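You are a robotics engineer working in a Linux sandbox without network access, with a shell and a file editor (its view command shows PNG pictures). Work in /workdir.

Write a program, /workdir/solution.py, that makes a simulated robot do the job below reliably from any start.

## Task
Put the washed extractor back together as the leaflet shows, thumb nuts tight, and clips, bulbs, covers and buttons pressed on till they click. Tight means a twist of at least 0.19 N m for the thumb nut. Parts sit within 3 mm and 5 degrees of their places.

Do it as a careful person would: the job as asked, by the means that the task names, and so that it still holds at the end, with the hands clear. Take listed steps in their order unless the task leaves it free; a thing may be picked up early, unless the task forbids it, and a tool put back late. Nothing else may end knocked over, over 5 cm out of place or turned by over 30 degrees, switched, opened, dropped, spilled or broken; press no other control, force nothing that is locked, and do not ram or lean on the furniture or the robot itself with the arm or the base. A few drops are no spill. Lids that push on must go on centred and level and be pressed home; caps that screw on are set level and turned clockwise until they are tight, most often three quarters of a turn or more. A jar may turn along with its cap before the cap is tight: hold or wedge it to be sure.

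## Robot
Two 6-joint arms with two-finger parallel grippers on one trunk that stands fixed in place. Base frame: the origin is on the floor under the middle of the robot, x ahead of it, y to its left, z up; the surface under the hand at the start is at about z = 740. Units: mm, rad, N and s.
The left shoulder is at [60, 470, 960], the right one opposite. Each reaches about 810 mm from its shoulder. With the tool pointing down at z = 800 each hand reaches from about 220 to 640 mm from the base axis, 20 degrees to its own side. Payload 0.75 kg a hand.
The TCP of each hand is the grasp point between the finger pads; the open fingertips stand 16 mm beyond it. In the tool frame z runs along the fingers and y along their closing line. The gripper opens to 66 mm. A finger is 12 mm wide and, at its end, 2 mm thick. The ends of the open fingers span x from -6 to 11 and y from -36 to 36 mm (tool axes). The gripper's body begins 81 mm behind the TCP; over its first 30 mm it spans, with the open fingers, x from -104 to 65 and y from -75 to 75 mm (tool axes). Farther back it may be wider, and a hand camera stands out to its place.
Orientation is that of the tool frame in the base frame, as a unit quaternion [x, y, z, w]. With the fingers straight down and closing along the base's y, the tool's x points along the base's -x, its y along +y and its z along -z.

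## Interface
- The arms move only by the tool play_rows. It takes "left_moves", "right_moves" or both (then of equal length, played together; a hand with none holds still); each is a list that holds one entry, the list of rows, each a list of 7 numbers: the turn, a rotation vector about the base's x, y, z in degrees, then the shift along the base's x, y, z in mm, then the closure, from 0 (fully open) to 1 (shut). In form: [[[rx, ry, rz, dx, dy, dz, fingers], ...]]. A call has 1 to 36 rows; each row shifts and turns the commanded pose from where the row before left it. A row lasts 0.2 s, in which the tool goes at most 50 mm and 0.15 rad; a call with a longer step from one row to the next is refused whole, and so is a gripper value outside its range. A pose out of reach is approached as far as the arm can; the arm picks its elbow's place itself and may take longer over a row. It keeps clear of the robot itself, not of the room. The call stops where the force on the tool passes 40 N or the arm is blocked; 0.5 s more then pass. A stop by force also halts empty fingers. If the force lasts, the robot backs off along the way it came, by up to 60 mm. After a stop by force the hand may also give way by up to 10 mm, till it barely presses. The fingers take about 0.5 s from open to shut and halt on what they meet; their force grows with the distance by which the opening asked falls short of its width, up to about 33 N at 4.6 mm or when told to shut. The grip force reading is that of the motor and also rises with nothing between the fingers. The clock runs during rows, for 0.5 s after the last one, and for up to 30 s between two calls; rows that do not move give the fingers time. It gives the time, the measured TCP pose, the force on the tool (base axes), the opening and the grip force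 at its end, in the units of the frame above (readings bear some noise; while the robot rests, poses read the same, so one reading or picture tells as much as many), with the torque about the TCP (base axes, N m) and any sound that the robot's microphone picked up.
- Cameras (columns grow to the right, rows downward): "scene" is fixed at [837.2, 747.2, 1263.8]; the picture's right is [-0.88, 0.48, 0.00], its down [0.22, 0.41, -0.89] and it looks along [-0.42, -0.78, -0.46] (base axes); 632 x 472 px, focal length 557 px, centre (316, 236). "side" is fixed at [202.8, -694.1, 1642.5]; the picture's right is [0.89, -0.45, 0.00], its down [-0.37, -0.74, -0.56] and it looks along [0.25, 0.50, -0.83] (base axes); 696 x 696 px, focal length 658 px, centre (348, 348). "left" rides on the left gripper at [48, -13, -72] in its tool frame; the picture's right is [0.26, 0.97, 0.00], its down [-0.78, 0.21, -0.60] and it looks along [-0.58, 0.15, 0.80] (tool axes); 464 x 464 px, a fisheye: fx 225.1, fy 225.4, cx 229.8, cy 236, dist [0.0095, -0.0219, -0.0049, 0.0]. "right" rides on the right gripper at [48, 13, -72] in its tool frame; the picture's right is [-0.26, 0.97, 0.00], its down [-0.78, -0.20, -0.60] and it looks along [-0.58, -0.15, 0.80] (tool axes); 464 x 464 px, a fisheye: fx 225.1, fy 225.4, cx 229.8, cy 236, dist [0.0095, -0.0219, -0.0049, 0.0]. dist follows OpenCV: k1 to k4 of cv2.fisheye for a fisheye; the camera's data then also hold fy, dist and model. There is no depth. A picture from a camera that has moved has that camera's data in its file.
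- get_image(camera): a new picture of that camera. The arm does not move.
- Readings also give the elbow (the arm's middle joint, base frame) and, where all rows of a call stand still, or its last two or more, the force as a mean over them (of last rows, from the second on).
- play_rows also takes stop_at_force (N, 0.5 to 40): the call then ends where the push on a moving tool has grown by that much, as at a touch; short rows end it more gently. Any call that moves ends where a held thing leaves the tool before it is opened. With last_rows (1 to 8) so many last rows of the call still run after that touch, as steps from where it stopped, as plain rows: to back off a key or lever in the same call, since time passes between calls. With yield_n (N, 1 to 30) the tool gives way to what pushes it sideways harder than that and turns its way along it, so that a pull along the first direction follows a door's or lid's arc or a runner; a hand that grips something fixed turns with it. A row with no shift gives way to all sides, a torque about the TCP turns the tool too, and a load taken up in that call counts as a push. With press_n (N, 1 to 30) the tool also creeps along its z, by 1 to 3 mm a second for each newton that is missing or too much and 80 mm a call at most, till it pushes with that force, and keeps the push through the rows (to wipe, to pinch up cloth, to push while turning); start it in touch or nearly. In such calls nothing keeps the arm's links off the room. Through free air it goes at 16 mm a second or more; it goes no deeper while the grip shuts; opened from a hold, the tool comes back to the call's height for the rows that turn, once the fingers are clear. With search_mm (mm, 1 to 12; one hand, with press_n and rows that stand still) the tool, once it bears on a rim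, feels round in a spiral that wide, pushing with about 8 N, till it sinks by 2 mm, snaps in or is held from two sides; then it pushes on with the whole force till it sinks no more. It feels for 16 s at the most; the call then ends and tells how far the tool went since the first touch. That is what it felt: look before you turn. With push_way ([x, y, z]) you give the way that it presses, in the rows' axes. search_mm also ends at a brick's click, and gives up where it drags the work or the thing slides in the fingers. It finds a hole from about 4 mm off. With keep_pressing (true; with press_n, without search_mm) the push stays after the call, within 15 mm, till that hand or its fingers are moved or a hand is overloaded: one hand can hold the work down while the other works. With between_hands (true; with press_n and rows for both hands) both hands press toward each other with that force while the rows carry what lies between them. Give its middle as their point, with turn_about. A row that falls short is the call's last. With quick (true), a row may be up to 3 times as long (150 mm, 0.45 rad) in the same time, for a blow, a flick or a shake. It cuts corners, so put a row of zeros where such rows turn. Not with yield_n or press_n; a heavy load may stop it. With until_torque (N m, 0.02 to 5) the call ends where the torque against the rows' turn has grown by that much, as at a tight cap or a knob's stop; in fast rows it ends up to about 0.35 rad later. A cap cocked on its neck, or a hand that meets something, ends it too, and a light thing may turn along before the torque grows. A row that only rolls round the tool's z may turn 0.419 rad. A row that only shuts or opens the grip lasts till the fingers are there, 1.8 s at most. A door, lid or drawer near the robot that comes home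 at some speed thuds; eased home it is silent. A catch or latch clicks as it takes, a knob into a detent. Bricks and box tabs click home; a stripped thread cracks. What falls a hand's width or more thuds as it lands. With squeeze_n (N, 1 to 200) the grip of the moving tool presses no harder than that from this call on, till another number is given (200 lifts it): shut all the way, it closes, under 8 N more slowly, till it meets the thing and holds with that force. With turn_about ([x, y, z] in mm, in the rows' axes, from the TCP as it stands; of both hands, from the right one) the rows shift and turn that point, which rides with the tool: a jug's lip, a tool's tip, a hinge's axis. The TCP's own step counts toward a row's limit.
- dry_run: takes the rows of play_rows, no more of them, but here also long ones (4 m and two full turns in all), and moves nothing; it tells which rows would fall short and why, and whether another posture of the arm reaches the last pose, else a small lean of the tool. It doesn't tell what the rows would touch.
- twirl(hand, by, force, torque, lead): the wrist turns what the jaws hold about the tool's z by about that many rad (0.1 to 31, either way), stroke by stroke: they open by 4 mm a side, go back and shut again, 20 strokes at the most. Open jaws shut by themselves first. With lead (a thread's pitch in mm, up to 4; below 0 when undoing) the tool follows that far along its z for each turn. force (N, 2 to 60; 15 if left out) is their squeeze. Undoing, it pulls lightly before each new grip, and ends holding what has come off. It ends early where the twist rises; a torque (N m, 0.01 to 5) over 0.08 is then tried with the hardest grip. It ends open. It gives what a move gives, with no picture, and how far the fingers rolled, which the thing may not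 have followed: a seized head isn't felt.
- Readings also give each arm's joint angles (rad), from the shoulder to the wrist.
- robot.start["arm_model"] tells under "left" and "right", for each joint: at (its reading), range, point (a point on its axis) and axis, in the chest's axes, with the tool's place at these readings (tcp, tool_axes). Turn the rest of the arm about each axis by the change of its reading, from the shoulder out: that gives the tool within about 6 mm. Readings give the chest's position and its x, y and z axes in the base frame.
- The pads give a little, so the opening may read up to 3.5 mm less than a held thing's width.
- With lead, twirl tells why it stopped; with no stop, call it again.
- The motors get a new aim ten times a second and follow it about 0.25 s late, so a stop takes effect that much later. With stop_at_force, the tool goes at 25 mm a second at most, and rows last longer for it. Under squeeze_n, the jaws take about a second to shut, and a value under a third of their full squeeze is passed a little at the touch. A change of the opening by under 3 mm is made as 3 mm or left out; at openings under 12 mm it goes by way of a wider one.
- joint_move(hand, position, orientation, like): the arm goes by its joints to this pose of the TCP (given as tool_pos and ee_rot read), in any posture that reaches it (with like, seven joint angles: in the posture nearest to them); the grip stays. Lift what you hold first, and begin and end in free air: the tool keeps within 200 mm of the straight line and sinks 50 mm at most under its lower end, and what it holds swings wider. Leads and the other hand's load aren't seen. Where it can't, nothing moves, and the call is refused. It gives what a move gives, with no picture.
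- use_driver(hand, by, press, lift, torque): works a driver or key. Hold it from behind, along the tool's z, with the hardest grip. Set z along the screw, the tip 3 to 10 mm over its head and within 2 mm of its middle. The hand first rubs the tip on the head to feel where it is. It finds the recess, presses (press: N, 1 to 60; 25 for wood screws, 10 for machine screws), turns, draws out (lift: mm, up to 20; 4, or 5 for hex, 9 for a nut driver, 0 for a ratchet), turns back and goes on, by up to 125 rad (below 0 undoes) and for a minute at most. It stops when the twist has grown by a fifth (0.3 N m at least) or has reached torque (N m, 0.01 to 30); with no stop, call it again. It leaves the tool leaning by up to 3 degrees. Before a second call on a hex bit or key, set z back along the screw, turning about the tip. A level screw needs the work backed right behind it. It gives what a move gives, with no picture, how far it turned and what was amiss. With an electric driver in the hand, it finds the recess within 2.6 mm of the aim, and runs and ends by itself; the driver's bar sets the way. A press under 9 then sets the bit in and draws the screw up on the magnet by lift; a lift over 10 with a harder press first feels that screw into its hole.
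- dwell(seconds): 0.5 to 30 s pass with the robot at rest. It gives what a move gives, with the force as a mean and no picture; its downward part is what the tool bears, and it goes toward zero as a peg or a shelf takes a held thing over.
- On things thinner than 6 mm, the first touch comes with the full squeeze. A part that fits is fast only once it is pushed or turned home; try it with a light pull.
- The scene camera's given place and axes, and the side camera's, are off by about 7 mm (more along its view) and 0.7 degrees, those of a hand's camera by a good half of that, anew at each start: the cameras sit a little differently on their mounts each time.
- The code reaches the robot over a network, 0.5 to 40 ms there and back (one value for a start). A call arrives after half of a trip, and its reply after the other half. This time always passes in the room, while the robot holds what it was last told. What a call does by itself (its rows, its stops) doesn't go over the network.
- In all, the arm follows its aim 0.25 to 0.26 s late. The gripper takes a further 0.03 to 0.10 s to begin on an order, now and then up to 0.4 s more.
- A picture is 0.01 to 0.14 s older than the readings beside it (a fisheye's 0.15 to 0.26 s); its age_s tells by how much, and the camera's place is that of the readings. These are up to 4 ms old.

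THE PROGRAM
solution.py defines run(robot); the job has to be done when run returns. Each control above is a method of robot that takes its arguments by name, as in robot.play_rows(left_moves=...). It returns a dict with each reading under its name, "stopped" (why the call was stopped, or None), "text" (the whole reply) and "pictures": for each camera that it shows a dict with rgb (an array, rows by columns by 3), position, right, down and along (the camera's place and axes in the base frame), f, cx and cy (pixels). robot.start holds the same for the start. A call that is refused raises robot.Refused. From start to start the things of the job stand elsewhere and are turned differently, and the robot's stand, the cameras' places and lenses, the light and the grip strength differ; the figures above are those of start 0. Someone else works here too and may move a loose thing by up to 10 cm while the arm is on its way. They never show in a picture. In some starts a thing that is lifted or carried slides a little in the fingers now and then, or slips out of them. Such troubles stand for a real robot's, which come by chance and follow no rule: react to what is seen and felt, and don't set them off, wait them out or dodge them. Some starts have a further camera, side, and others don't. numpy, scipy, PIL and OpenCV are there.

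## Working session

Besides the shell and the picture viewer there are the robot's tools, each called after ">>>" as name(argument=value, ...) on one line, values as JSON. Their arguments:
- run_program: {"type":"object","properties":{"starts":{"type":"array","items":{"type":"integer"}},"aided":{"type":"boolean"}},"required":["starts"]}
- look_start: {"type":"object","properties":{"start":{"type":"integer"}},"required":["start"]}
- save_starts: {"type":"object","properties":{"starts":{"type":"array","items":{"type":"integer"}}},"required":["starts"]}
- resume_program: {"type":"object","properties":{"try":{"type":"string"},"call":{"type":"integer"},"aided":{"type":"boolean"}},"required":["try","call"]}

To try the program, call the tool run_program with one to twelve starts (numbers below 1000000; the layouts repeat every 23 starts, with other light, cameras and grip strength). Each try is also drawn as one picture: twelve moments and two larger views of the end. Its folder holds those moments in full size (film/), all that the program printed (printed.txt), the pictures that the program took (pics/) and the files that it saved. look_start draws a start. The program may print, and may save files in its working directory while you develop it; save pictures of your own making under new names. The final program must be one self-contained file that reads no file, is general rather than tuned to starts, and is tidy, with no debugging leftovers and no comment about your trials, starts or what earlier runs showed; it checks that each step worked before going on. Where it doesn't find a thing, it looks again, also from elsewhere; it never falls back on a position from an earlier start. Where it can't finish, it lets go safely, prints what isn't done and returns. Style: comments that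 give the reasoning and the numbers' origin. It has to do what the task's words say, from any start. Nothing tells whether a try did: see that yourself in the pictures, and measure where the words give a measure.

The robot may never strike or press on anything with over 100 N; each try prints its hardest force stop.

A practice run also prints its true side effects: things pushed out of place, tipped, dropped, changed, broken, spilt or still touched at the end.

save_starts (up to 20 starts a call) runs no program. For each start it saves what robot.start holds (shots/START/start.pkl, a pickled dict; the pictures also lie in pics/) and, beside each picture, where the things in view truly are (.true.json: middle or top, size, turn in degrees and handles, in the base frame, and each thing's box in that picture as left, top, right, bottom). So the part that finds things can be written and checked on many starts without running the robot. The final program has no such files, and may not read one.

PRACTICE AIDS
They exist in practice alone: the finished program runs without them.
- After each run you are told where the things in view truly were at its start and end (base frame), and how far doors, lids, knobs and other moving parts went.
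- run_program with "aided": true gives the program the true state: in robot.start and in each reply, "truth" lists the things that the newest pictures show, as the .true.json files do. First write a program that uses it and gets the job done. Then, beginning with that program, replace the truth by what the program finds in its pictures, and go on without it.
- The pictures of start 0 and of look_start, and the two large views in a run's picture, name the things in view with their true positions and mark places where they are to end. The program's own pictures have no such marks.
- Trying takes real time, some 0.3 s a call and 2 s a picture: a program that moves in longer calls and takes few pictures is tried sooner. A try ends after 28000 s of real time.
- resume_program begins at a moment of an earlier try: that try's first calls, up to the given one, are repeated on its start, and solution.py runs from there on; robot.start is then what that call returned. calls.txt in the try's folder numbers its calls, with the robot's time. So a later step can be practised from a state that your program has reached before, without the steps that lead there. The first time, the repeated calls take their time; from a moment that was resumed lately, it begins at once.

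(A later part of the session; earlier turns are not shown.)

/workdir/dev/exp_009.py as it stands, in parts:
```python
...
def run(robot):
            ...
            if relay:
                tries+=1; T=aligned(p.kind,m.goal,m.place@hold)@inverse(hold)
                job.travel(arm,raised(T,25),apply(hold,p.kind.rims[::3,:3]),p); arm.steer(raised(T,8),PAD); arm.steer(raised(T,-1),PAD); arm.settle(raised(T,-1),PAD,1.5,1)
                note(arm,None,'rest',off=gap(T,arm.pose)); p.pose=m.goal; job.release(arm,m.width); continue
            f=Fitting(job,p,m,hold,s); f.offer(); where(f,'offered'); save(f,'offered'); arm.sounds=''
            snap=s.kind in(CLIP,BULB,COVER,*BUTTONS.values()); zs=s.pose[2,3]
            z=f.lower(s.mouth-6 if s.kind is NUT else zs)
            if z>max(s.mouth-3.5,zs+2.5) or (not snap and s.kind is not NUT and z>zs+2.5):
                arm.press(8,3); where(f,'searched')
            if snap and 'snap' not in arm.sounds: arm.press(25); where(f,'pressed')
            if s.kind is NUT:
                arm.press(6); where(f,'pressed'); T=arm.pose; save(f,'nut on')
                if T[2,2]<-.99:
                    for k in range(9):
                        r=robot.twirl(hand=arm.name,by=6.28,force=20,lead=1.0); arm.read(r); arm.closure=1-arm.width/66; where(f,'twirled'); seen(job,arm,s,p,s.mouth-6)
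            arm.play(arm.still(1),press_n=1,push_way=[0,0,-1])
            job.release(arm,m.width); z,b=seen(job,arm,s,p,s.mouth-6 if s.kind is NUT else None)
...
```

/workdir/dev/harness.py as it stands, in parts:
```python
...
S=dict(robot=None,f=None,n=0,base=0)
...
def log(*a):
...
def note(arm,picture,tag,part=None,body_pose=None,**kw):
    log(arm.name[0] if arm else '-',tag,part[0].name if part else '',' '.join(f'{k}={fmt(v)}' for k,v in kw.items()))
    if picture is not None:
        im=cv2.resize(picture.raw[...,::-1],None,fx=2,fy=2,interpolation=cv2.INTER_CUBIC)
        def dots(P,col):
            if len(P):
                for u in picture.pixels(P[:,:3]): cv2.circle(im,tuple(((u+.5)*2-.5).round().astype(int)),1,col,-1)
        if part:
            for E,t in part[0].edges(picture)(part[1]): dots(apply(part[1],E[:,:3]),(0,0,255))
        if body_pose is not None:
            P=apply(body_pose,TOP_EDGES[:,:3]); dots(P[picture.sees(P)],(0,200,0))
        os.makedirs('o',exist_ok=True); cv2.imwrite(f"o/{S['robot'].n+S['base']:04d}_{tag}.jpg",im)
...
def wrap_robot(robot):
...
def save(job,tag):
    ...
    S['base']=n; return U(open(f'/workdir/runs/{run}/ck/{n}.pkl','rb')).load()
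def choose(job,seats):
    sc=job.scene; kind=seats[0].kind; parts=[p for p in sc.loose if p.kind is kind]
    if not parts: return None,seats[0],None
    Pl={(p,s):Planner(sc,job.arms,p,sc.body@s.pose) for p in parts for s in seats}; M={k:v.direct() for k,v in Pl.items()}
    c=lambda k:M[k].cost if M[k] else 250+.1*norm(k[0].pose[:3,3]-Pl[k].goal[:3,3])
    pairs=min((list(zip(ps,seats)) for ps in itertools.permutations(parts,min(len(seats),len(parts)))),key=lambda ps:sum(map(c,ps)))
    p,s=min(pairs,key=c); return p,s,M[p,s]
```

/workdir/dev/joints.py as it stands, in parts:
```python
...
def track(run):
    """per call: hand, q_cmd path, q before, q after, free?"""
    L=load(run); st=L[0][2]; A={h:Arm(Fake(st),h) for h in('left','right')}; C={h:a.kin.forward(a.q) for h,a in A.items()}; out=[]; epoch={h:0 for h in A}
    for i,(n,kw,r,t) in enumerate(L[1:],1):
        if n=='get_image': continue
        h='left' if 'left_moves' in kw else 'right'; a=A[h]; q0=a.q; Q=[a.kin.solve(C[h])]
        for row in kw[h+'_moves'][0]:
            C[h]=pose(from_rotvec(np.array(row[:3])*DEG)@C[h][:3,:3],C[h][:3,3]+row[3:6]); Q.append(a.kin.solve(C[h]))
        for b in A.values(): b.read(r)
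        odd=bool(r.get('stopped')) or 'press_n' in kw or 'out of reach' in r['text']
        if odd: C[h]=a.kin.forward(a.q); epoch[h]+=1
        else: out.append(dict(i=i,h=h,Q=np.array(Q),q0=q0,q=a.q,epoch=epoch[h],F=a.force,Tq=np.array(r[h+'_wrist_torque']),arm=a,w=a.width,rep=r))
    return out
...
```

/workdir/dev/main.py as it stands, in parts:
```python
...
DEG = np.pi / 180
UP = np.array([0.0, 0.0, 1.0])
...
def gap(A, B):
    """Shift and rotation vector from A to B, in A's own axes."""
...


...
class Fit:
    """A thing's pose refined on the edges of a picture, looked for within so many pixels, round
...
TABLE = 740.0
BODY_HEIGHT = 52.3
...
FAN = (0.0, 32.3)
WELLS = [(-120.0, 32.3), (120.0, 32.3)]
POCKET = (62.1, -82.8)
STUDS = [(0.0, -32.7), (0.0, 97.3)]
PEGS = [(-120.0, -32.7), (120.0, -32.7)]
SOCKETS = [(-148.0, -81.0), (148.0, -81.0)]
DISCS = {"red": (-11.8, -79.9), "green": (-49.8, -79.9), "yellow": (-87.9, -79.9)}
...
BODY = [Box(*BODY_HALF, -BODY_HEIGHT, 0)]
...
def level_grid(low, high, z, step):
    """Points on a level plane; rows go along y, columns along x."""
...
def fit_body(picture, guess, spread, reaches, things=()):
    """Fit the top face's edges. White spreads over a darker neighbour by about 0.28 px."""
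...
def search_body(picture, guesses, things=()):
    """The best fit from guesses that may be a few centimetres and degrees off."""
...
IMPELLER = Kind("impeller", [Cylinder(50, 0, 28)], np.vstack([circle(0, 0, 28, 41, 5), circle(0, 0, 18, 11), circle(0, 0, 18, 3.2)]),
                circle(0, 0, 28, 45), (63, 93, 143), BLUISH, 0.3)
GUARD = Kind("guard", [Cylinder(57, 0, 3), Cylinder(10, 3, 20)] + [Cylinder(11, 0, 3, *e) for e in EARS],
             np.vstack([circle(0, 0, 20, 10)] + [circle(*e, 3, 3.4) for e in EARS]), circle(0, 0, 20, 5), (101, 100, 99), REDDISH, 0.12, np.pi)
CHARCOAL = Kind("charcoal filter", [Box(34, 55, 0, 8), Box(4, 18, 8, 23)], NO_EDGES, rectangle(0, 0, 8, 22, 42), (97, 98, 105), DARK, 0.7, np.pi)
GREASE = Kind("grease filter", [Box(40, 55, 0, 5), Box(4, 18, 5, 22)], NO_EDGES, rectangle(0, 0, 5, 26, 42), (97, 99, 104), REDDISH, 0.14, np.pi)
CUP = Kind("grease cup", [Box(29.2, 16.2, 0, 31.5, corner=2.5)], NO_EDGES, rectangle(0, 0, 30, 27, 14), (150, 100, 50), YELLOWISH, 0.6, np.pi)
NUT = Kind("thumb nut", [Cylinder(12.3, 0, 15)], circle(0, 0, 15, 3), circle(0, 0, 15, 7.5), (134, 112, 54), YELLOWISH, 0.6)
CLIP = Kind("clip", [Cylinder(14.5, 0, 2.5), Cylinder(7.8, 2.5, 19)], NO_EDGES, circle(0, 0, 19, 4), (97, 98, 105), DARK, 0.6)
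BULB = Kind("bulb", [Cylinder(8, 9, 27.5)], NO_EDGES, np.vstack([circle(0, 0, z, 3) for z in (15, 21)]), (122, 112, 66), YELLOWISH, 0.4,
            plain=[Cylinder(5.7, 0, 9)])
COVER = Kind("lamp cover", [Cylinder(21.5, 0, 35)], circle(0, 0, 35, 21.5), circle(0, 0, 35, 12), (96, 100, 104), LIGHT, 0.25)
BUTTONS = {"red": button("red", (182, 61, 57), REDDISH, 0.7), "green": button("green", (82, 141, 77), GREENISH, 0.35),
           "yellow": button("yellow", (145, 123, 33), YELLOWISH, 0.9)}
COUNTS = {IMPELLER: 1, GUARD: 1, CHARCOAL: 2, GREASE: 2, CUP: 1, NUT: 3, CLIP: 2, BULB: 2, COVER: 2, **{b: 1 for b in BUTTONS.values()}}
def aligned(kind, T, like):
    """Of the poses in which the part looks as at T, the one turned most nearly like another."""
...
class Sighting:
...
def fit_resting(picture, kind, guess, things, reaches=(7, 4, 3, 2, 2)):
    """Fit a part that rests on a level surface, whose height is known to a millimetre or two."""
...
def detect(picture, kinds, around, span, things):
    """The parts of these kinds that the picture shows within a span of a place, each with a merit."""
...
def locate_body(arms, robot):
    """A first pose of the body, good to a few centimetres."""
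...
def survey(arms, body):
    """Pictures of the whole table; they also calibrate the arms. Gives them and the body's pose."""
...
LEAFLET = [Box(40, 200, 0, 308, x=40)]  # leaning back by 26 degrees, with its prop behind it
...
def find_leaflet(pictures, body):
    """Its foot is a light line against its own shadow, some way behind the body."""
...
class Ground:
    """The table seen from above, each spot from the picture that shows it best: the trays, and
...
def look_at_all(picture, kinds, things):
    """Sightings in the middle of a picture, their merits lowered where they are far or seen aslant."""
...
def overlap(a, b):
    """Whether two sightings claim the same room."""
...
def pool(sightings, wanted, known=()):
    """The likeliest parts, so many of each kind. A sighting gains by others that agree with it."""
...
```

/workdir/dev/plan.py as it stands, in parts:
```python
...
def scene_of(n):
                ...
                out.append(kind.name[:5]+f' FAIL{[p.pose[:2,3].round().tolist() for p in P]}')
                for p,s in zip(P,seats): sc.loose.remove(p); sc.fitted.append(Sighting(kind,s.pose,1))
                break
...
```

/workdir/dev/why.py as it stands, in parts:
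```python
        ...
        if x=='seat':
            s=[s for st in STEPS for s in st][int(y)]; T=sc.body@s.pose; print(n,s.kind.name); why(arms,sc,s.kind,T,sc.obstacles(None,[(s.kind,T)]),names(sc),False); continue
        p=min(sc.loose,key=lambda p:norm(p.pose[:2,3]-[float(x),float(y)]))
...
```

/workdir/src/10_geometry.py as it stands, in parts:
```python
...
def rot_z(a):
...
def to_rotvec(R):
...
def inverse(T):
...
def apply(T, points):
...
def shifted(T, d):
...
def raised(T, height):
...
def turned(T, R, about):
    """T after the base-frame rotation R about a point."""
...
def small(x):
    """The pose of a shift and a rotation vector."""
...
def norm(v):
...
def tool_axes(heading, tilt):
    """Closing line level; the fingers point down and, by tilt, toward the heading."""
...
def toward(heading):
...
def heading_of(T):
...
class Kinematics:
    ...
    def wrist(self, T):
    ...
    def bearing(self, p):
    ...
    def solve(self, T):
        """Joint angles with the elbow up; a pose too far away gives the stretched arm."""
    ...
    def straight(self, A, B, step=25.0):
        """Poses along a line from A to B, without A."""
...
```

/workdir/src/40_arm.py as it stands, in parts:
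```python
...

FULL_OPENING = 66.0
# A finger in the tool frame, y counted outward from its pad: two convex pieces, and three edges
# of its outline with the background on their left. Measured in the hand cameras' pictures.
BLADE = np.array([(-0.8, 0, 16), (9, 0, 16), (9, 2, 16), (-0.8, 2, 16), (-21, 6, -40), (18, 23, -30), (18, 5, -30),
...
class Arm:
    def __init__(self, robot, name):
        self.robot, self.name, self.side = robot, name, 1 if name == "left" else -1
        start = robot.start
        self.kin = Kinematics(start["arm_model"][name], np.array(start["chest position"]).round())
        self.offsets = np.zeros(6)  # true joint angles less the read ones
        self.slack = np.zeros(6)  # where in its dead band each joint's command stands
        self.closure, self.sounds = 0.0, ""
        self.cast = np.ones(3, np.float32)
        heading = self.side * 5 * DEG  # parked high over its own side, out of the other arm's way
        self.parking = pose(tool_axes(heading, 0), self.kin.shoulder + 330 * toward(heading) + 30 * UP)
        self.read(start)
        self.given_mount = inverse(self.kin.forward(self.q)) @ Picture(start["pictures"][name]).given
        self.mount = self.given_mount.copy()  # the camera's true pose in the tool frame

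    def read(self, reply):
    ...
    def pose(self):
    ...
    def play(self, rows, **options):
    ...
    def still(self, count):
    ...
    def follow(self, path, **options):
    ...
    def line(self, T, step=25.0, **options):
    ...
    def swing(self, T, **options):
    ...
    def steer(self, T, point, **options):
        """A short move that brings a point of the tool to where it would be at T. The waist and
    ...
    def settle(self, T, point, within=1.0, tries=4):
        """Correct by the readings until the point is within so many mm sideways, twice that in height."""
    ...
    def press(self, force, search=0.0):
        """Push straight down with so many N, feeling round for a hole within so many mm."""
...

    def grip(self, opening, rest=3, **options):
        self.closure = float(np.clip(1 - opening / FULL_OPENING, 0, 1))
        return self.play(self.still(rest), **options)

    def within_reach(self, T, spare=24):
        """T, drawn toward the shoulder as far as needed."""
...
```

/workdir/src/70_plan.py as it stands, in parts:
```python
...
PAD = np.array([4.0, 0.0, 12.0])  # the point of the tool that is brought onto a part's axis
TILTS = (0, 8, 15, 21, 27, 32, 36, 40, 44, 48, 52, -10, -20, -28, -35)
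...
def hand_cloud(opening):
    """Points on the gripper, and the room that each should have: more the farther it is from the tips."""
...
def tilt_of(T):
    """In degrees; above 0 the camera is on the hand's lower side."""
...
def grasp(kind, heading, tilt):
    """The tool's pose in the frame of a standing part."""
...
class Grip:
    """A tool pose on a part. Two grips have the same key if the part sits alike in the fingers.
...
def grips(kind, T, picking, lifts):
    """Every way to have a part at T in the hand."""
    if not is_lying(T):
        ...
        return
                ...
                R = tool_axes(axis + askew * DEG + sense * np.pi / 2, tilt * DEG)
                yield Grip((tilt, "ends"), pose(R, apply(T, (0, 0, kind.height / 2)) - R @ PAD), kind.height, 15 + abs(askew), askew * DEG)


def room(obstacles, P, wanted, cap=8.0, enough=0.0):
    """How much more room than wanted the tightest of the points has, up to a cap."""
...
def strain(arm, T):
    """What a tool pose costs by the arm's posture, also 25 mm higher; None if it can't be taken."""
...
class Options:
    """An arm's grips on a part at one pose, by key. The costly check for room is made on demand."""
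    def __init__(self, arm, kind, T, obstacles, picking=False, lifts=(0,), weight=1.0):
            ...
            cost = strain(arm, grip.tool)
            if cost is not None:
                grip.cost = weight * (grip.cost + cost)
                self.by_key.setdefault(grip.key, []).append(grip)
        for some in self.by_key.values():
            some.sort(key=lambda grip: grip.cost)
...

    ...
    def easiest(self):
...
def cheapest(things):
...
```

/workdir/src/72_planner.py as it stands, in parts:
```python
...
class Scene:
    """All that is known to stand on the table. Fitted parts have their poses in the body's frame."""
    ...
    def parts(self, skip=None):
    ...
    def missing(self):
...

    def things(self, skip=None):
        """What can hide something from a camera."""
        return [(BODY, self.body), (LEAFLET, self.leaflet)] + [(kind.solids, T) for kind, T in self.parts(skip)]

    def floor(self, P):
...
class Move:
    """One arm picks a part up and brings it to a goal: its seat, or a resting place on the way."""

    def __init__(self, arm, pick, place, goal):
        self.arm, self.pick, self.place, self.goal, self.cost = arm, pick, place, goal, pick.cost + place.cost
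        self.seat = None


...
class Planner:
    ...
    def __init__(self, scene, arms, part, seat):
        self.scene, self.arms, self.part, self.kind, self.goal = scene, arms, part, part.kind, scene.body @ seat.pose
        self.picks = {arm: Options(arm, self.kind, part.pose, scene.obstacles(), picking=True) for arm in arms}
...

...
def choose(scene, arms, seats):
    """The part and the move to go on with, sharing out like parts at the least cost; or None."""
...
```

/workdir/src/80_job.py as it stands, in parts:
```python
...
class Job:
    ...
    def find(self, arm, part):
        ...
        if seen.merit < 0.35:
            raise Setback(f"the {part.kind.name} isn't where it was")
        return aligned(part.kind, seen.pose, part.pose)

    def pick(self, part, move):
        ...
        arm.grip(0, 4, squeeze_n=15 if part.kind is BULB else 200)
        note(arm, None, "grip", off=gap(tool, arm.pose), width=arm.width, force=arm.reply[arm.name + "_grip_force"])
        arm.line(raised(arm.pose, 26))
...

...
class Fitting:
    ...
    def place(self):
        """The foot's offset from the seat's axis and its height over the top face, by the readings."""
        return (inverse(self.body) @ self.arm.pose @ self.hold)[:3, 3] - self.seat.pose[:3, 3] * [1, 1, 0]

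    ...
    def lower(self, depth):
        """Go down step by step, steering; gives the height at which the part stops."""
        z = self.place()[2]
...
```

```bash
cd /workdir && python3 - <<'EOF'
import re
p='src/70_plan.py'; s=open(p).read()
s=s.replace('''yield Grip((tilt, "ends"), pose''','''yield Grip((tilt, sense), pose''')
s=s.replace('''            if cost is not None:
                grip.cost = weight * (grip.cost + cost)
''','''            if cost is not None:
                cost += 60 * sum(norm(gap(failed, grip.tool) * [1, 1, 1, 90, 90, 90]) < 35 for failed in arm.failed)
                grip.cost = weight * (grip.cost + cost)
''')
open(p,'w').write(s)
p='src/40_arm.py'; s=open(p).read()
s=s.replace('''        self.closure, self.sounds = 0.0, ""
''','''        self.closure, self.sounds = 0.0, ""
        self.failed = []  # tool poses at which something went wrong
''')
s=s.replace('''    def grip(self, opening, rest=3, **options):
        self.closure = float(np.clip(1 - opening / FULL_OPENING, 0, 1))
        return self.play(self.still(rest), **options)
''','''    def ease(self):
        """Stop pushing, or the hand would drop when it opens."""
        self.play(self.still(5), press_n=1, push_way=[0, 0, -1])

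    def preset(self, opening):
        """The opening for the moves to come."""
        self.closure = float(np.clip(1 - opening / FULL_OPENING, 0, 1))

    def open(self, opening, rest=3):
        self.preset(opening)
        self.play(self.still(rest))

    def shut(self, squeeze=SQUEEZE):
        self.preset(0)
        self.play(self.still(4), squeeze_n=squeeze)
''')
s=s.replace('''FULL_OPENING = 66.0
''','''FULL_OPENING = 66.0
SQUEEZE = 30  # N, a little under the gripper's full force
''')
open(p,'w').write(s)

p='src/72_planner.py'; s=open(p).read()
s=s.rstrip('\n')+'''


def second_grip(scene, arms, part, seat):
    """The easiest grip on a part that stands in its seat, as a move that goes nowhere; or None."""
    found = {arm: Options(arm, part.kind, part.pose, scene.obstacles()).easiest() for arm in arms}
    return cheapest(Move(arm, grip, grip, part.pose, seat) for arm, grip in found.items() if grip)


class Sweep:
    """The headings (degrees) between which an arm can turn a nut with one tilt of the hand."""
    OPENING = 36

    def __init__(self, arm, tilt, headings, cost):
        self.arm, self.tilt, self.high, self.low = arm, tilt, headings[-1], headings[0]
        self.cost = cost + 3000 / (self.high - self.low)  # short strokes are many strokes


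def sweeps(arm, tilt, ends, obstacles):
    """Every stretch of headings over which the hand can hold a nut at both ends of its way."""
    bearing, (points, wanted), run = arm.kin.bearing(ends[0][:3, 3]) / DEG, hand_cloud(Sweep.OPENING), []
    for heading in bearing + np.arange(-120, 121, 7.5):
        tools = [pose(rot_z(heading * DEG), T[:3, 3]) @ grasp(NUT, 0, tilt) for T in ends]
        costs = [strain(arm, T) for T in tools]
        if None in costs or room(obstacles, apply(tools[-1], points), 0.7 * wanted) < 0:
            run = []
            continue
        run.append((heading, max(costs)))
        for first in range(len(run) - 4):
            yield Sweep(arm, tilt, [h for h, _ in run[first:]], max(cost for _, cost in run[first:]))


def best_sweep(scene, arms, nut, seat):
    ends, obstacles = [scene.body @ seat.at(z) for z in (seat.rest, seat.depth)], scene.obstacles(nut)
    return cheapest(sweep for arm in arms for tilt in TILTS if tilt >= 0 for sweep in sweeps(arm, tilt, ends, obstacles))

'''
s=s.replace('''    def __init__(self, arm, pick, place, goal):
        self.arm, self.pick, self.place, self.goal, self.cost = arm, pick, place, goal, pick.cost + place.cost
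        self.seat = None
''','''    def __init__(self, arm, pick, place, goal, seat=None):
        self.arm, self.pick, self.place, self.goal, self.seat = arm, pick, place, goal, seat
        self.cost = pick.cost + place.cost
''')
s=s.replace('scene.body @ seat.pose','scene.body @ seat.at(seat.depth)')
open(p,'w').write(s)
EOF
cat > src/75_steps.py <<'EOF'
# ----------------------------------------------------------------------------------------------
# The leaflet's steps
# ----------------------------------------------------------------------------------------------

class Seat:
    """Where a part belongs in the body's frame, and the heights of its foot: it meets what guides
    it at `mouth`, its own weight takes it down to `rest`, and it ends at `depth`. A part that is
    well guided may be let go higher by one of the `lifts`."""

    def __init__(self, kind, place, mouth, rest, depth=None, lifts=(0,)):
        self.kind, self.place, self.mouth, self.rest, self.lifts = kind, np.array(place), mouth, rest, lifts
        self.depth = rest if depth is None else depth

    def at(self, z):
        return pose(p=(*self.place, z))


STEPS = [[Seat(IMPELLER, FAN, 0, -36, lifts=(0, 8, 16))],
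         [Seat(NUT, FAN, -6, -12.5, -18.5)],
         [Seat(GUARD, FAN, 14, 0)],
         [Seat(NUT, stud, 14, 9, 3) for stud in STUDS],
         [Seat(CHARCOAL, well, 0, -32.5, lifts=(0, 10, 20)) for well in WELLS],
         [Seat(GREASE, well, 0, -7) for well in WELLS],
         [Seat(CLIP, peg, 11, 1, 0) for peg in PEGS],
         [Seat(BULB, socket, 9, 1, 0) for socket in SOCKETS],
         [Seat(COVER, socket, 6, 1, 0) for socket in SOCKETS],
         [Seat(CUP, POCKET, 0, -18)],
         *([Seat(BUTTONS[colour], disc, 11, 1, 0)] for colour, disc in DISCS.items())]
CLICKING = (CLIP, BULB, COVER, *BUTTONS.values())


EOF
cat > src/80_carry.py <<'EOF'
# ----------------------------------------------------------------------------------------------
# Handling one part
# ----------------------------------------------------------------------------------------------

class Setback(Exception):
    """Something didn't work out; the hands are empty and the step can be planned anew."""


class GiveUp(Exception):
    """The job can't be finished."""


class Carry:
    """One move of a part: picked up, brought along, and set down or put into its seat."""

    def __init__(self, job, part, move):
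        self.job, self.scene, self.part, self.kind = job, job.scene, part, part.kind
        self.move, self.arm, self.seat = move, move.arm, move.seat
        self.body = job.scene.body  # as this arm sees it, which makes up for the errors of its readings
        self.hold = None  # the part's pose in the tool frame

    # ---- taking

    def find(self):
        """Look for the loose part where it was last seen, and round about."""
        part, picture, things = self.part, self.arm.look(), self.scene.things(self.part)
        seen = fit_resting(picture, self.kind, part.pose, things, (10, 6, 4, 3, 2))
        if seen.merit < 0.6:
            others = [p for p in self.scene.loose if p is not part and p.kind is self.kind]
            near = [s for s in detect(picture, [self.kind], part.middle, 160, things) if not any(overlap(s, p) for p in others)]
            seen = max([seen, *near], key=lambda s: s.merit)
        before, now = part.pose, aligned(self.kind, seen.pose, part.pose)
        note(self.arm, picture, "find", (self.kind, seen.pose), merit=seen.merit, moved=gap(before, now))
        if seen.merit < 0.35:
            self.arm.failed.append(self.move.pick.tool)
            self.job.lose(part, part.middle, "isn't where it was")
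        part.pose = now
        if norm(gap(before, now) * [1, 1, 1, 60, 60, 60]) > 12:
            raise Setback(f"the {self.kind.name} has moved")

    def pick(self):
        arm, part, grip = self.arm, self.part, self.move.pick
        aim = inverse(part.pose) @ grip.tool
        arm.preset(grip.opening)
        self.job.travel(arm, raised(grip.tool, 75))
        self.find()
        arm.line(raised(part.pose @ aim, 28))
        arm.settle(raised(part.pose @ aim, 28), PAD, 3.0, 1)
        self.find()
        self.close_on(part.pose @ aim)
        self.taken_at = arm.pose
        arm.line(raised(arm.pose, 26))
        self.check_hold()

    def take_again(self):
        """Grip the part where it stands in its seat."""
        arm, grip = self.arm, self.move.pick
        aim = inverse(self.part.pose) @ grip.tool
        arm.preset(grip.opening)
        self.job.travel(arm, raised(grip.tool, 35))
        self.inspect(self.seat.rest)
        arm.steer(raised(self.part.pose @ aim, 15), PAD)
        self.close_on(self.part.pose @ aim)

    def close_on(self, tool):
        arm, grip = self.arm, self.move.pick
        arm.steer(tool, PAD)
        arm.settle(tool, PAD, 1.0, 3)
        straightened = turned(self.part.pose, rot_z(grip.askew), apply(tool, PAD))
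        self.hold = inverse(tool) @ straightened
        self.hold[[0, 2], 3] = (inverse(arm.pose) @ straightened)[[0, 2], 3]  # the pads centre it along y
        missed = norm(apply(tool, PAD) - apply(arm.pose, PAD))
        if missed < 5:
            arm.shut()
        note(arm, None, "grip", off=gap(tool, arm.pose), missed=missed, width=arm.width, want=grip.width, force=arm.reply[arm.name + "_grip_force"])
        if missed >= 5 or not -5 < arm.width - grip.width < 2:  # the pads give by up to 3.5 mm
            arm.failed.append(grip.tool)
            self.let_go(grip.opening)
            raise Setback(f"no good grip on the {self.kind.name}")

    def check_hold(self):
        if self.arm.width < 0.5 * self.move.pick.width:
            self.job.lose(self.part, apply(self.arm.pose, PAD), "slipped out")

    def let_go(self, opening):
        self.arm.open(opening)
        self.arm.line(raised(self.arm.pose, 35))

    # ---- carrying

    def bring(self, tool):
        self.job.travel(self.arm, tool, apply(self.hold, self.kind.rims[::3, :3]), self.part)
        self.check_hold()

    def look(self):
        """The part's pose in the fingers and the body's, from one picture. The part can slide
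        between the pads and pivot about their closing line, but hardly otherwise."""
        picture, kind = self.arm.look(), self.kind
        guess, edges = picture.tool @ self.hold, kind.edges(picture, (), kind not in (COVER, GUARD, GREASE))
        fit = Fit(picture, guess, edges, (6, 4, 3, 2, 2), guess, [2, 0.7, 2, 0.7 * DEG, 1.5 * DEG, 1 * DEG], picture.tool[:3, :3])
        seen = inverse(picture.tool) @ fit.pose
        note(self.arm, picture, "sight", (kind, fit.pose), held=fit.support, slid=np.r_[(seen - self.hold)[:3, 3], to_rotvec(seen[:3, :3] @ self.hold[:3, :3].T)], w=self.arm.width)
        self.hold = seen
        if self.seat:
            self.body = self.job.see_body(picture, [(kind.solids, fit.pose)] + self.scene.covers(self.part))

    def set_down(self, tool, goal, opening):
        """Leave the part at a resting place."""
        arm, middle = self.arm, (0, 0, self.kind.height / 2)
        self.bring(raised(tool, 30))
        self.look()
        tool = shifted(tool, apply(goal, middle) - apply(tool @ self.hold, middle))
        arm.steer(raised(tool, 8), PAD)
        arm.steer(raised(tool, -1), PAD)
        arm.settle(raised(tool, -1), PAD, 1.5, 1)
        note(arm, None, "rest", off=gap(tool, arm.pose))
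        self.check_hold()
        self.part.pose = shifted(goal, (apply(arm.pose @ self.hold, middle) - apply(goal, middle)) * [1, 1, 0])
        self.let_go(opening)

    # ---- fitting

    def tool_at(self, z):
        return aligned(self.kind, self.body @ self.seat.at(z), self.move.place.tool @ self.hold) @ inverse(self.hold)

    def offset(self):
        """The foot's offset from the seat's axis and its height over the top face, by the readings."""
        return (inverse(self.body @ self.seat.at(0)) @ self.arm.pose @ self.hold)[:3, 3]

    def aim(self, z, within=None, tries=0):
        self.arm.steer(self.tool_at(z), self.hold[:3, 3])
        self.arm.settle(self.tool_at(z), self.hold[:3, 3], within, tries)
        self.check_hold()

    def lower(self, depth):
        """Go down step by step, steering; gives the height at which the part stops."""
        z = self.offset()[2]
        while z > depth + 1.5:
            before = z
            self.aim(max(z - 8, depth - 2))
            z = self.offset()[2]
            note(self.arm, None, "lower", at=self.offset())
            if z > before - 1.5:
                break
        return z

    def offer(self):
        """From over the seat, put the part in; tells whether it went in."""
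        arm, seat = self.arm, self.seat
        depth = seat.rest + self.move.place.lift
        self.aim(seat.mouth + 13, 2.0, 2)
        self.look()
        self.aim(seat.mouth + 3, 0.8, 4)
        note(arm, None, "offered", at=self.offset())
        if self.lower(depth) > depth + 2:
            arm.press(8, search=3)
            arm.ease()
            self.check_hold()
            note(arm, None, "searched", at=self.offset())
            if self.offset()[2] < seat.mouth - 3:
                self.lower(depth)
        off = self.offset()
        return -4 < off[2] - depth < 2.5 and norm(off[:2]) < 4.5

    def insert(self):
        self.bring(self.tool_at(self.seat.mouth + 30))
        self.look()
        self.arm.sounds = ""
        if not any(self.offer() for _ in range(3)):
            self.arm.failed.append(self.move.place.tool)
            return False
        return True

    @property
    def clicked(self):
        return self.arm.sounds.rfind("snap") > self.arm.sounds.rfind("pop")

    def press_home(self):
        """Push fits take up to 30 N."""
        for force in (25, 30):
            if not self.clicked:
                self.arm.press(force)
                note(self.arm, None, "pressed", at=self.offset(), F=self.arm.force, w=self.arm.width)
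        self.arm.ease()

    def inspect(self, z):
        """See the part in its seat, at about this height; gives its offset as offset() does."""
        picture, kind, seat = self.arm.look(), self.kind, self.seat
        self.body = self.job.see_body(picture, [(kind.solids, self.body @ seat.at(z))] + self.scene.covers(self.part))
        guess = self.body @ seat.at(z)
        edges = kind.edges(picture, [(BODY, self.body)] * (z >= 0), kind not in (COVER, GUARD, GREASE))
        fit = Fit(picture, guess, edges, (10, 6, 4, 3, 2), guess, [0.5, 0.5, 5, 0.01, 0.01, 0.02])
        off = (inverse(self.body @ seat.at(0)) @ fit.pose)[:3, 3]
        note(self.arm, picture, "inspect", (kind, fit.pose), self.body, at=off, want=float(z), sup=fit.support, truth=guess)
        self.part.pose = guess
        return off


class Screwing(Carry):
    """Turning a thumb nut down, stroke by stroke. Its thread has a pitch of 1 mm."""

    def __init__(self, job, nut, sweep, seat):
        super().__init__(job, nut, Move(sweep.arm, Grip(0, None, 0), Grip(0, None, 0), None, seat))
        self.sweep, self.z, self.heading = sweep, seat.rest, sweep.high
        self.hold = inverse(grasp(NUT, 0, sweep.tilt))

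    def tool(self, heading, z):
        return pose(rot_z(heading * DEG), apply(self.body, (*self.seat.place, z))) @ inverse(self.hold)

    def turn_to(self, heading, push=0.0):
        count = int(abs(heading - self.heading) / 8) + 2
        self.arm.follow([self.tool(h, self.z - push) for h in np.linspace(self.heading, heading, count)[1:]])
        self.heading = heading

    def stroke(self, high, low):
        """Clockwise from one heading to another; gives the twist that is left at the end."""
        arm = self.arm
        self.turn_to(high)
        arm.settle(self.tool(high, self.z), PAD, 0.8, 2)
        before = self.offset()
        arm.shut()
        start = self.twist()
        self.z = max(self.seat.depth, self.z - (high - low) / 360)
        self.turn_to(low, 1.5)
        note(arm, None, "stroke", by=high - low, before=before, after=self.offset(), start=start, twist=self.twist(), F=arm.force, w=arm.width, truth=self.part.pose)
        arm.open(Sweep.OPENING, 2)

    def twist(self):
        arm = self.arm
        lever = (arm.pose[:3, 3] - apply(self.body, (*self.seat.place, 0))) / 1000
        return arm.reply[arm.name + "_wrist_torque"][2] + np.cross(lever, arm.force)[2]

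    def tighten(self):
        arm, sweep, seat = self.arm, self.sweep, self.seat
        arm.preset(Sweep.OPENING)
        self.job.travel(arm, raised(self.tool(sweep.high, self.z), 35))
        self.inspect(self.z)
        arm.steer(raised(self.tool(sweep.high, self.z), 15), PAD)
        arm.steer(self.tool(sweep.high, self.z), PAD)
        middle, done = (sweep.high + sweep.low) / 2, 0.0
        while done < 7 * 360:
            half = min(sweep.high - middle, max(22.5, (5.6 * 360 - done) / 2))
            self.stroke(middle + half, middle - half)
            if (done + 2 * half) // 500 > done // 500:
                self.inspect(self.z)
            done += 2 * half
        self.let_go(Sweep.OPENING)
        self.inspect(seat.depth)


EOF
cat > src/90_job.py <<'EOF'
# ----------------------------------------------------------------------------------------------
# The job
# ----------------------------------------------------------------------------------------------

CRUISE = TABLE + BODY_HEIGHT + 62  # over the lamp covers, with room for the arm's sag
NO_LOAD = np.zeros((0, 3))


def route(arm, goal, points, obstacles):
    """Up, across over everything and down again; nearer to the shoulder if the leaflet is in the way."""
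    def lifted(T, back=0):
        T = shifted(T, -back * toward(arm.kin.bearing(T[:3, 3])))
        return arm.within_reach(raised(T, max(0, CRUISE - apply(T, points)[:, 2].min())), 2)

    def upright(T):
        return lifted(pose(tool_axes(heading_of(T), 0), arm.kin.shoulder + arm.kin.wrist(T) - arm.kin.hand * UP))

    best, start = None, arm.pose
    for straighten, back in itertools.product((False, True), (0, 50, 110, 180)):
        ends = [lifted(start, back), lifted(goal, back)]
        stops = [lifted(start), ends[0], *map(upright, ends[:2 * straighten]), ends[1], lifted(goal)]
        across = [lifted(T) for A, B in zip(stops, stops[1:]) if norm(gap(A, B)) > 0.01 for T in arm.kin.swing(A, B)]
        flaws = sum((arm.kin.solve(T)[4] < 10 * DEG) + (room(obstacles, apply(T, points), np.full(len(points), 12.0), 0) < 0) for T in across)
        if best is None or flaws < best[0]:
            best = flaws, arm.kin.straight(start, stops[0], 35) + across + arm.kin.straight(stops[-1], goal, 35)
        if not flaws:
            break
    return best[1]


class Job:
    def __init__(self, robot):
        self.robot, self.scene = robot, None
        self.arms = [Arm(robot, name) for name in ("left", "right")]
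        self.to_do = [list(seats) for seats in STEPS]
        self.lost_at = None

    # ---- moving about

    def travel(self, arm, goal, load=NO_LOAD, skip=None):
        for other in self.arms:
            if other is not arm and norm(gap(other.pose, other.parking)[:3]) > 40:
                self.travel(other, other.parking)
        points = np.vstack([hand_cloud(max(round(arm.width), 30))[0], load])
        arm.follow(route(arm, arm.within_reach(goal, 0), points, self.scene.obstacles(skip)))

    # ---- looking

    def look_round(self):
        body = locate_body(self.arms, self.robot)
        if body is None:
            raise GiveUp("the extractor isn't to be seen")
        pictures, body = survey(self.arms, body)
        leaflet = find_leaflet(pictures, body)
        things = [(BODY, body), (LEAFLET, leaflet)]
        self.scene = Scene(body, leaflet, Ground(pictures, things))
        self.scene.loose = pool([s for picture in pictures for s in look_at_all(picture, COUNTS, things)], COUNTS)

    def see_body(self, picture, things):
        """The body's pose in a picture. It may have been pushed along, so the scene follows."""
        scene = self.scene
        fit = fit_body(picture, scene.body, [3] * 3 + [0.4 * DEG] * 3, (7, 4, 3, 2, 2), things)
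        if fit.support < 0.55:
            wide = search_body(picture, [scene.body], things)
            fit = wide if wide.support > fit.support + 0.15 else fit
        off = gap(scene.body, fit.pose)
        note(None, None, "body", sup=fit.support, n=fit.count, off=off)
        if fit.support > 0.6:
            scene.body = scene.body @ small(0.5 * off * [1, 1, 0, 0, 0, 1])
        return fit.pose

    def lose(self, part, place, how):
        self.scene.loose.remove(part)
        self.lost_at = place
        raise Setback(f"the {part.kind.name} {how}")

    def search(self):
        """Look for the missing parts from spot to spot, first where one was lost."""
        scene = self.scene
        centre = scene.body[:3, 3] if self.lost_at is None else self.lost_at
        spots = sorted(level_grid((330, -560), (640, 561), TABLE + 150, 140).reshape(-1, 3), key=lambda p: norm((p - centre)[:2]))
        for spot in [np.array([*centre[:2], TABLE + 150])] + spots:
            if not scene.missing():
                return
            arm = min(self.arms, key=lambda arm: norm(spot - arm.kin.shoulder))
            arm.preset(FULL_OPENING)
            tilt = np.interp(norm((spot - arm.kin.shoulder)[:2]), (500, 700), (0, 25)) * DEG
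            self.travel(arm, arm.within_reach(pose(tool_axes(arm.kin.bearing(spot), tilt), spot)))
            picture = arm.look()
            found = pool(look_at_all(picture, scene.missing(), scene.things()), scene.missing(), scene.loose)
            note(arm, picture, "search", found and (found[0].kind, found[0].pose), found=[(s.kind.name, s.pose[:3, 3].round().tolist(), round(float(s.merit), 2)) for s in found])
            scene.loose += found

    # ---- working

    def advance(self, seats):
        """One move toward filling these seats."""
        if self.scene.missing():
            self.search()
        chosen = choose(self.scene, self.arms, seats)
        if not chosen:
            raise GiveUp(f"no {seats[0].kind.name} is in sight and in reach")
        part, move = chosen
        note(move.arm, None, "MOVE", (part.kind, None), at=part.pose[:3, 3], tilts=np.array([tilt_of(move.pick.tool), tilt_of(move.place.tool)]), cost=move.cost, to="seat" if move.seat else move.goal[:3, 3])
        carry, home = Carry(self, part, move), part.pose
        carry.pick()
        if not move.seat:
            return carry.set_down(move.place.tool, move.goal, move.place.opening)
        if not carry.insert():
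            carry.set_down(carry.taken_at, part.pose, move.pick.opening)
            raise Setback(f"the {part.kind.name} doesn't go in")
        self.make_fast(carry)
        self.scene.loose.remove(part)
        self.scene.fitted.append(Sighting(part.kind, move.seat.at(move.seat.depth), 1.0))
        seats.remove(move.seat)

    def make_fast(self, carry):
        """Press home or tighten a part that is in its seat, let go of it and look at it."""
        part, seat = carry.part, carry.seat
        for attempt in range(4):
            if part.kind in CLICKING and (attempt or part.kind is not BULB):
                carry.press_home()
            carry.let_go(carry.move.place.opening)
            carry.inspect(seat.rest)
            if part.kind not in CLICKING or carry.clicked:
                break
            move = second_grip(self.scene, self.arms, part, seat)
            if not move or attempt == 3:
                raise GiveUp(f"the {part.kind.name} doesn't click")
            note(move.arm, None, "AGAIN", tilt=tilt_of(move.pick.tool))
            carry = Carry(self, part, move)
            carry.arm.sounds = ""
            carry.take_again()
            if attempt:
                carry.arm.failed.append(move.pick.tool)
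                carry.insert()
        if part.kind is NUT:
            sweep = best_sweep(self.scene, self.arms, part, seat)
            if not sweep:
                raise GiveUp("there is no room to turn the thumb nut")
            note(sweep.arm, None, "SWEEP", tilt=sweep.tilt, by=sweep.high - sweep.low, cost=sweep.cost)
            Screwing(self, part, sweep, seat).tighten()

    def fill(self, seats):
        for _ in range(8 * len(seats)):
            try:
                self.advance(seats)
            except Setback as reason:
                print("trying again:", reason)
                note(None, None, "SETBACK", why=reason)
            if not seats:
                return
        raise GiveUp(f"too many setbacks with the {seats[0].kind.name}")

    def stand_clear(self):
        for arm in self.arms:
            if self.scene:
                self.travel(arm, arm.parking)


def run(robot):
    job = Job(robot)
    try:
        job.look_round()
        for seats in job.to_do:
            job.fill(seats)
        print("the extractor is together")
    except GiveUp as reason:
        print(f"stopped: {reason}; not done:", ", ".join(seat.kind.name for seats in job.to_do for seat in seats))
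    job.stand_clear()
EOF
git mv 2>/dev/null; mv src/80_job.py dev/old_80_job.py.txt
python3 - <<'EOF'
p='/workdir/src/72_planner.py'; s=open(p).read()
s=s.replace('''    def things(self, skip=None):
        """What can hide something from a camera."""
        return [(BODY, self.body), (LEAFLET, self.leaflet)] + [(kind.solids, T) for kind, T in self.parts(skip)]
''','''    def covers(self, skip=None):
        """What can hide the body from a camera."""
        return [(kind.solids, T) for kind, T in self.parts(skip)]

    def things(self, skip=None):
        """What can hide a part from a camera."""
        return [(BODY, self.body), (LEAFLET, self.leaflet)] + self.covers(skip)
''')
open(p,'w').write(s)
p='/workdir/dev/harness.py'; s=open(p).read()
s=s[:s.index('def choose(job,seats)')]
s=s.replace('''    log(arm.name[0] if arm else '-',tag''','''    if 'truth' in kw:
        T=kw.pop('truth'); r=S['robot']
        if r.truth is not None:
            if picture is None: r.get_image(camera=arm.name)
            c=[t for t in r.truth if norm(np.array(t['centre'][:2])-T[:2,3])<14 and (not part or part[0].name.split()[-1] in t['name']) and (part or 'nut' in t['name'])]
            kw['true']=' '.join(f"{t['centre']} y{t.get('yaw')} t{t.get('tilt')}".replace('.0','').replace(', ',',') for t in c)
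    log(arm.name[0] if arm else '-',tag''')
s=s.replace("        if part:\n            for E","        if part and part[1] is not None:\n            for E")
s+='''def full(robot,job=None):
    """the whole job, going on after a step that fails"""
    if job is None:
        robot=wrap_robot(robot); job=Job(robot); job.look_round(); sc=job.scene
        log('survey',len(sc.loose),sc.body[:2,3].round(),[(p.kind.name,p.pose[:2,3].round().tolist(),round(float(p.merit),2)) for p in sc.loose if p.merit<.6],[k.name for k in sc.missing()])
    sc=job.scene; bad=[]
    for seats in job.to_do:
        if not seats: continue
        save(job,seats[0].kind.name)
        try: job.fill(seats)
        except Exception as e:
            log('FAILED',e if isinstance(e,GiveUp) else traceback.format_exc()); bad.append(str(e)[:60])
            for a in job.arms:
                if a.closure==1: a.open(min(66,a.width+12)); a.line(raised(a.pose,35))
            for s in seats:
                P=[p for p in sc.loose if p.kind is s.kind]
                if P: sc.loose.remove(min(P,key=lambda p:norm(p.pose[:3,3]-(sc.body@s.at(0))[:3,3])))
                sc.fitted.append(Sighting(s.kind,s.at(s.depth),1))
            seats.clear()
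    save(job,'end'); job.stand_clear(); log('END',bad); print('END',bad)
'''
open(p,'w').write(s)
EOF
sed -i 's/s\.pose,1/s.at(s.depth),1/g' dev/plan.py; sed -i 's/sc.body@s.pose/sc.body@s.at(s.depth)/' dev/why.py
tools/build.sh && cat > /tmp/sw.py <<'EOF'
import sys; sys.path.insert(0,'/workdir/dev')
from plan import *
for n in range(12):
    arms,sc=scene_of(n); t=time.time(); out=[]
    for i,st in enumerate(STEPS[:4]):
        for s in st:
            if s.kind is NUT:
                w=best_sweep(sc,arms,None,s); out.append(w and (w.arm.name[0],w.tilt,round(w.high-w.low),round(w.cost)))
            sc.fitted.append(Sighting(s.kind,s.at(s.depth),1))
    print(n,out,f'{time.time()-t:.1f}s')
EOF
python3 /tmp/sw.py
```

```text
0 [('r', 0, 240, 18), ('r', 0, 240, 17), ('r', 27, 105, 63)] 1.1s
1 [('l', 27, 90, 67), ('l', 0, 240, 35), ('l', 36, 75, 103)] 1.2s
2 [('r', 27, 90, 76), ('r', 8, 120, 52), ('r', 40, 60, 119)] 0.7s
3 [('r', 8, 150, 46), ('r', 0, 240, 17), ('r', 27, 90, 76)] 1.2s
4 [('l', 27, 90, 72), ('l', 8, 135, 50), ('l', 36, 75, 106)] 1.2s
5 [('r', 0, 240, 28), ('r', 0, 240, 17), ('r', 27, 90, 70)] 1.2s
6 [('l', 27, 90, 73), ('l', 8, 135, 50), ('l', 40, 75, 111)] 1.1s
7 [('r', 0, 240, 17), ('r', 0, 240, 17), ('r', 21, 105, 57)] 1.1s
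8 [('r', 8, 150, 46), ('r', 0, 240, 17), ('l', 8, 150, 45)] 1.6s
9 [('r', 21, 105, 57), ('r', 0, 240, 17), ('r', 32, 75, 93)] 0.8s
10 [('r', 27, 75, 85), ('r', 21, 90, 59), ('r', 44, 60, 132)] 0.7s
11 [('l', 8, 135, 51), ('l', 0, 240, 17), ('l', 27, 90, 79)] 1.2s
```

```bash
cd /workdir && cat > solution.py <<'EOF'
import sys; sys.path.insert(0,'/workdir/dev')
from harness import *
def run(robot): full(robot)
EOF
```

```text
(no output)
```

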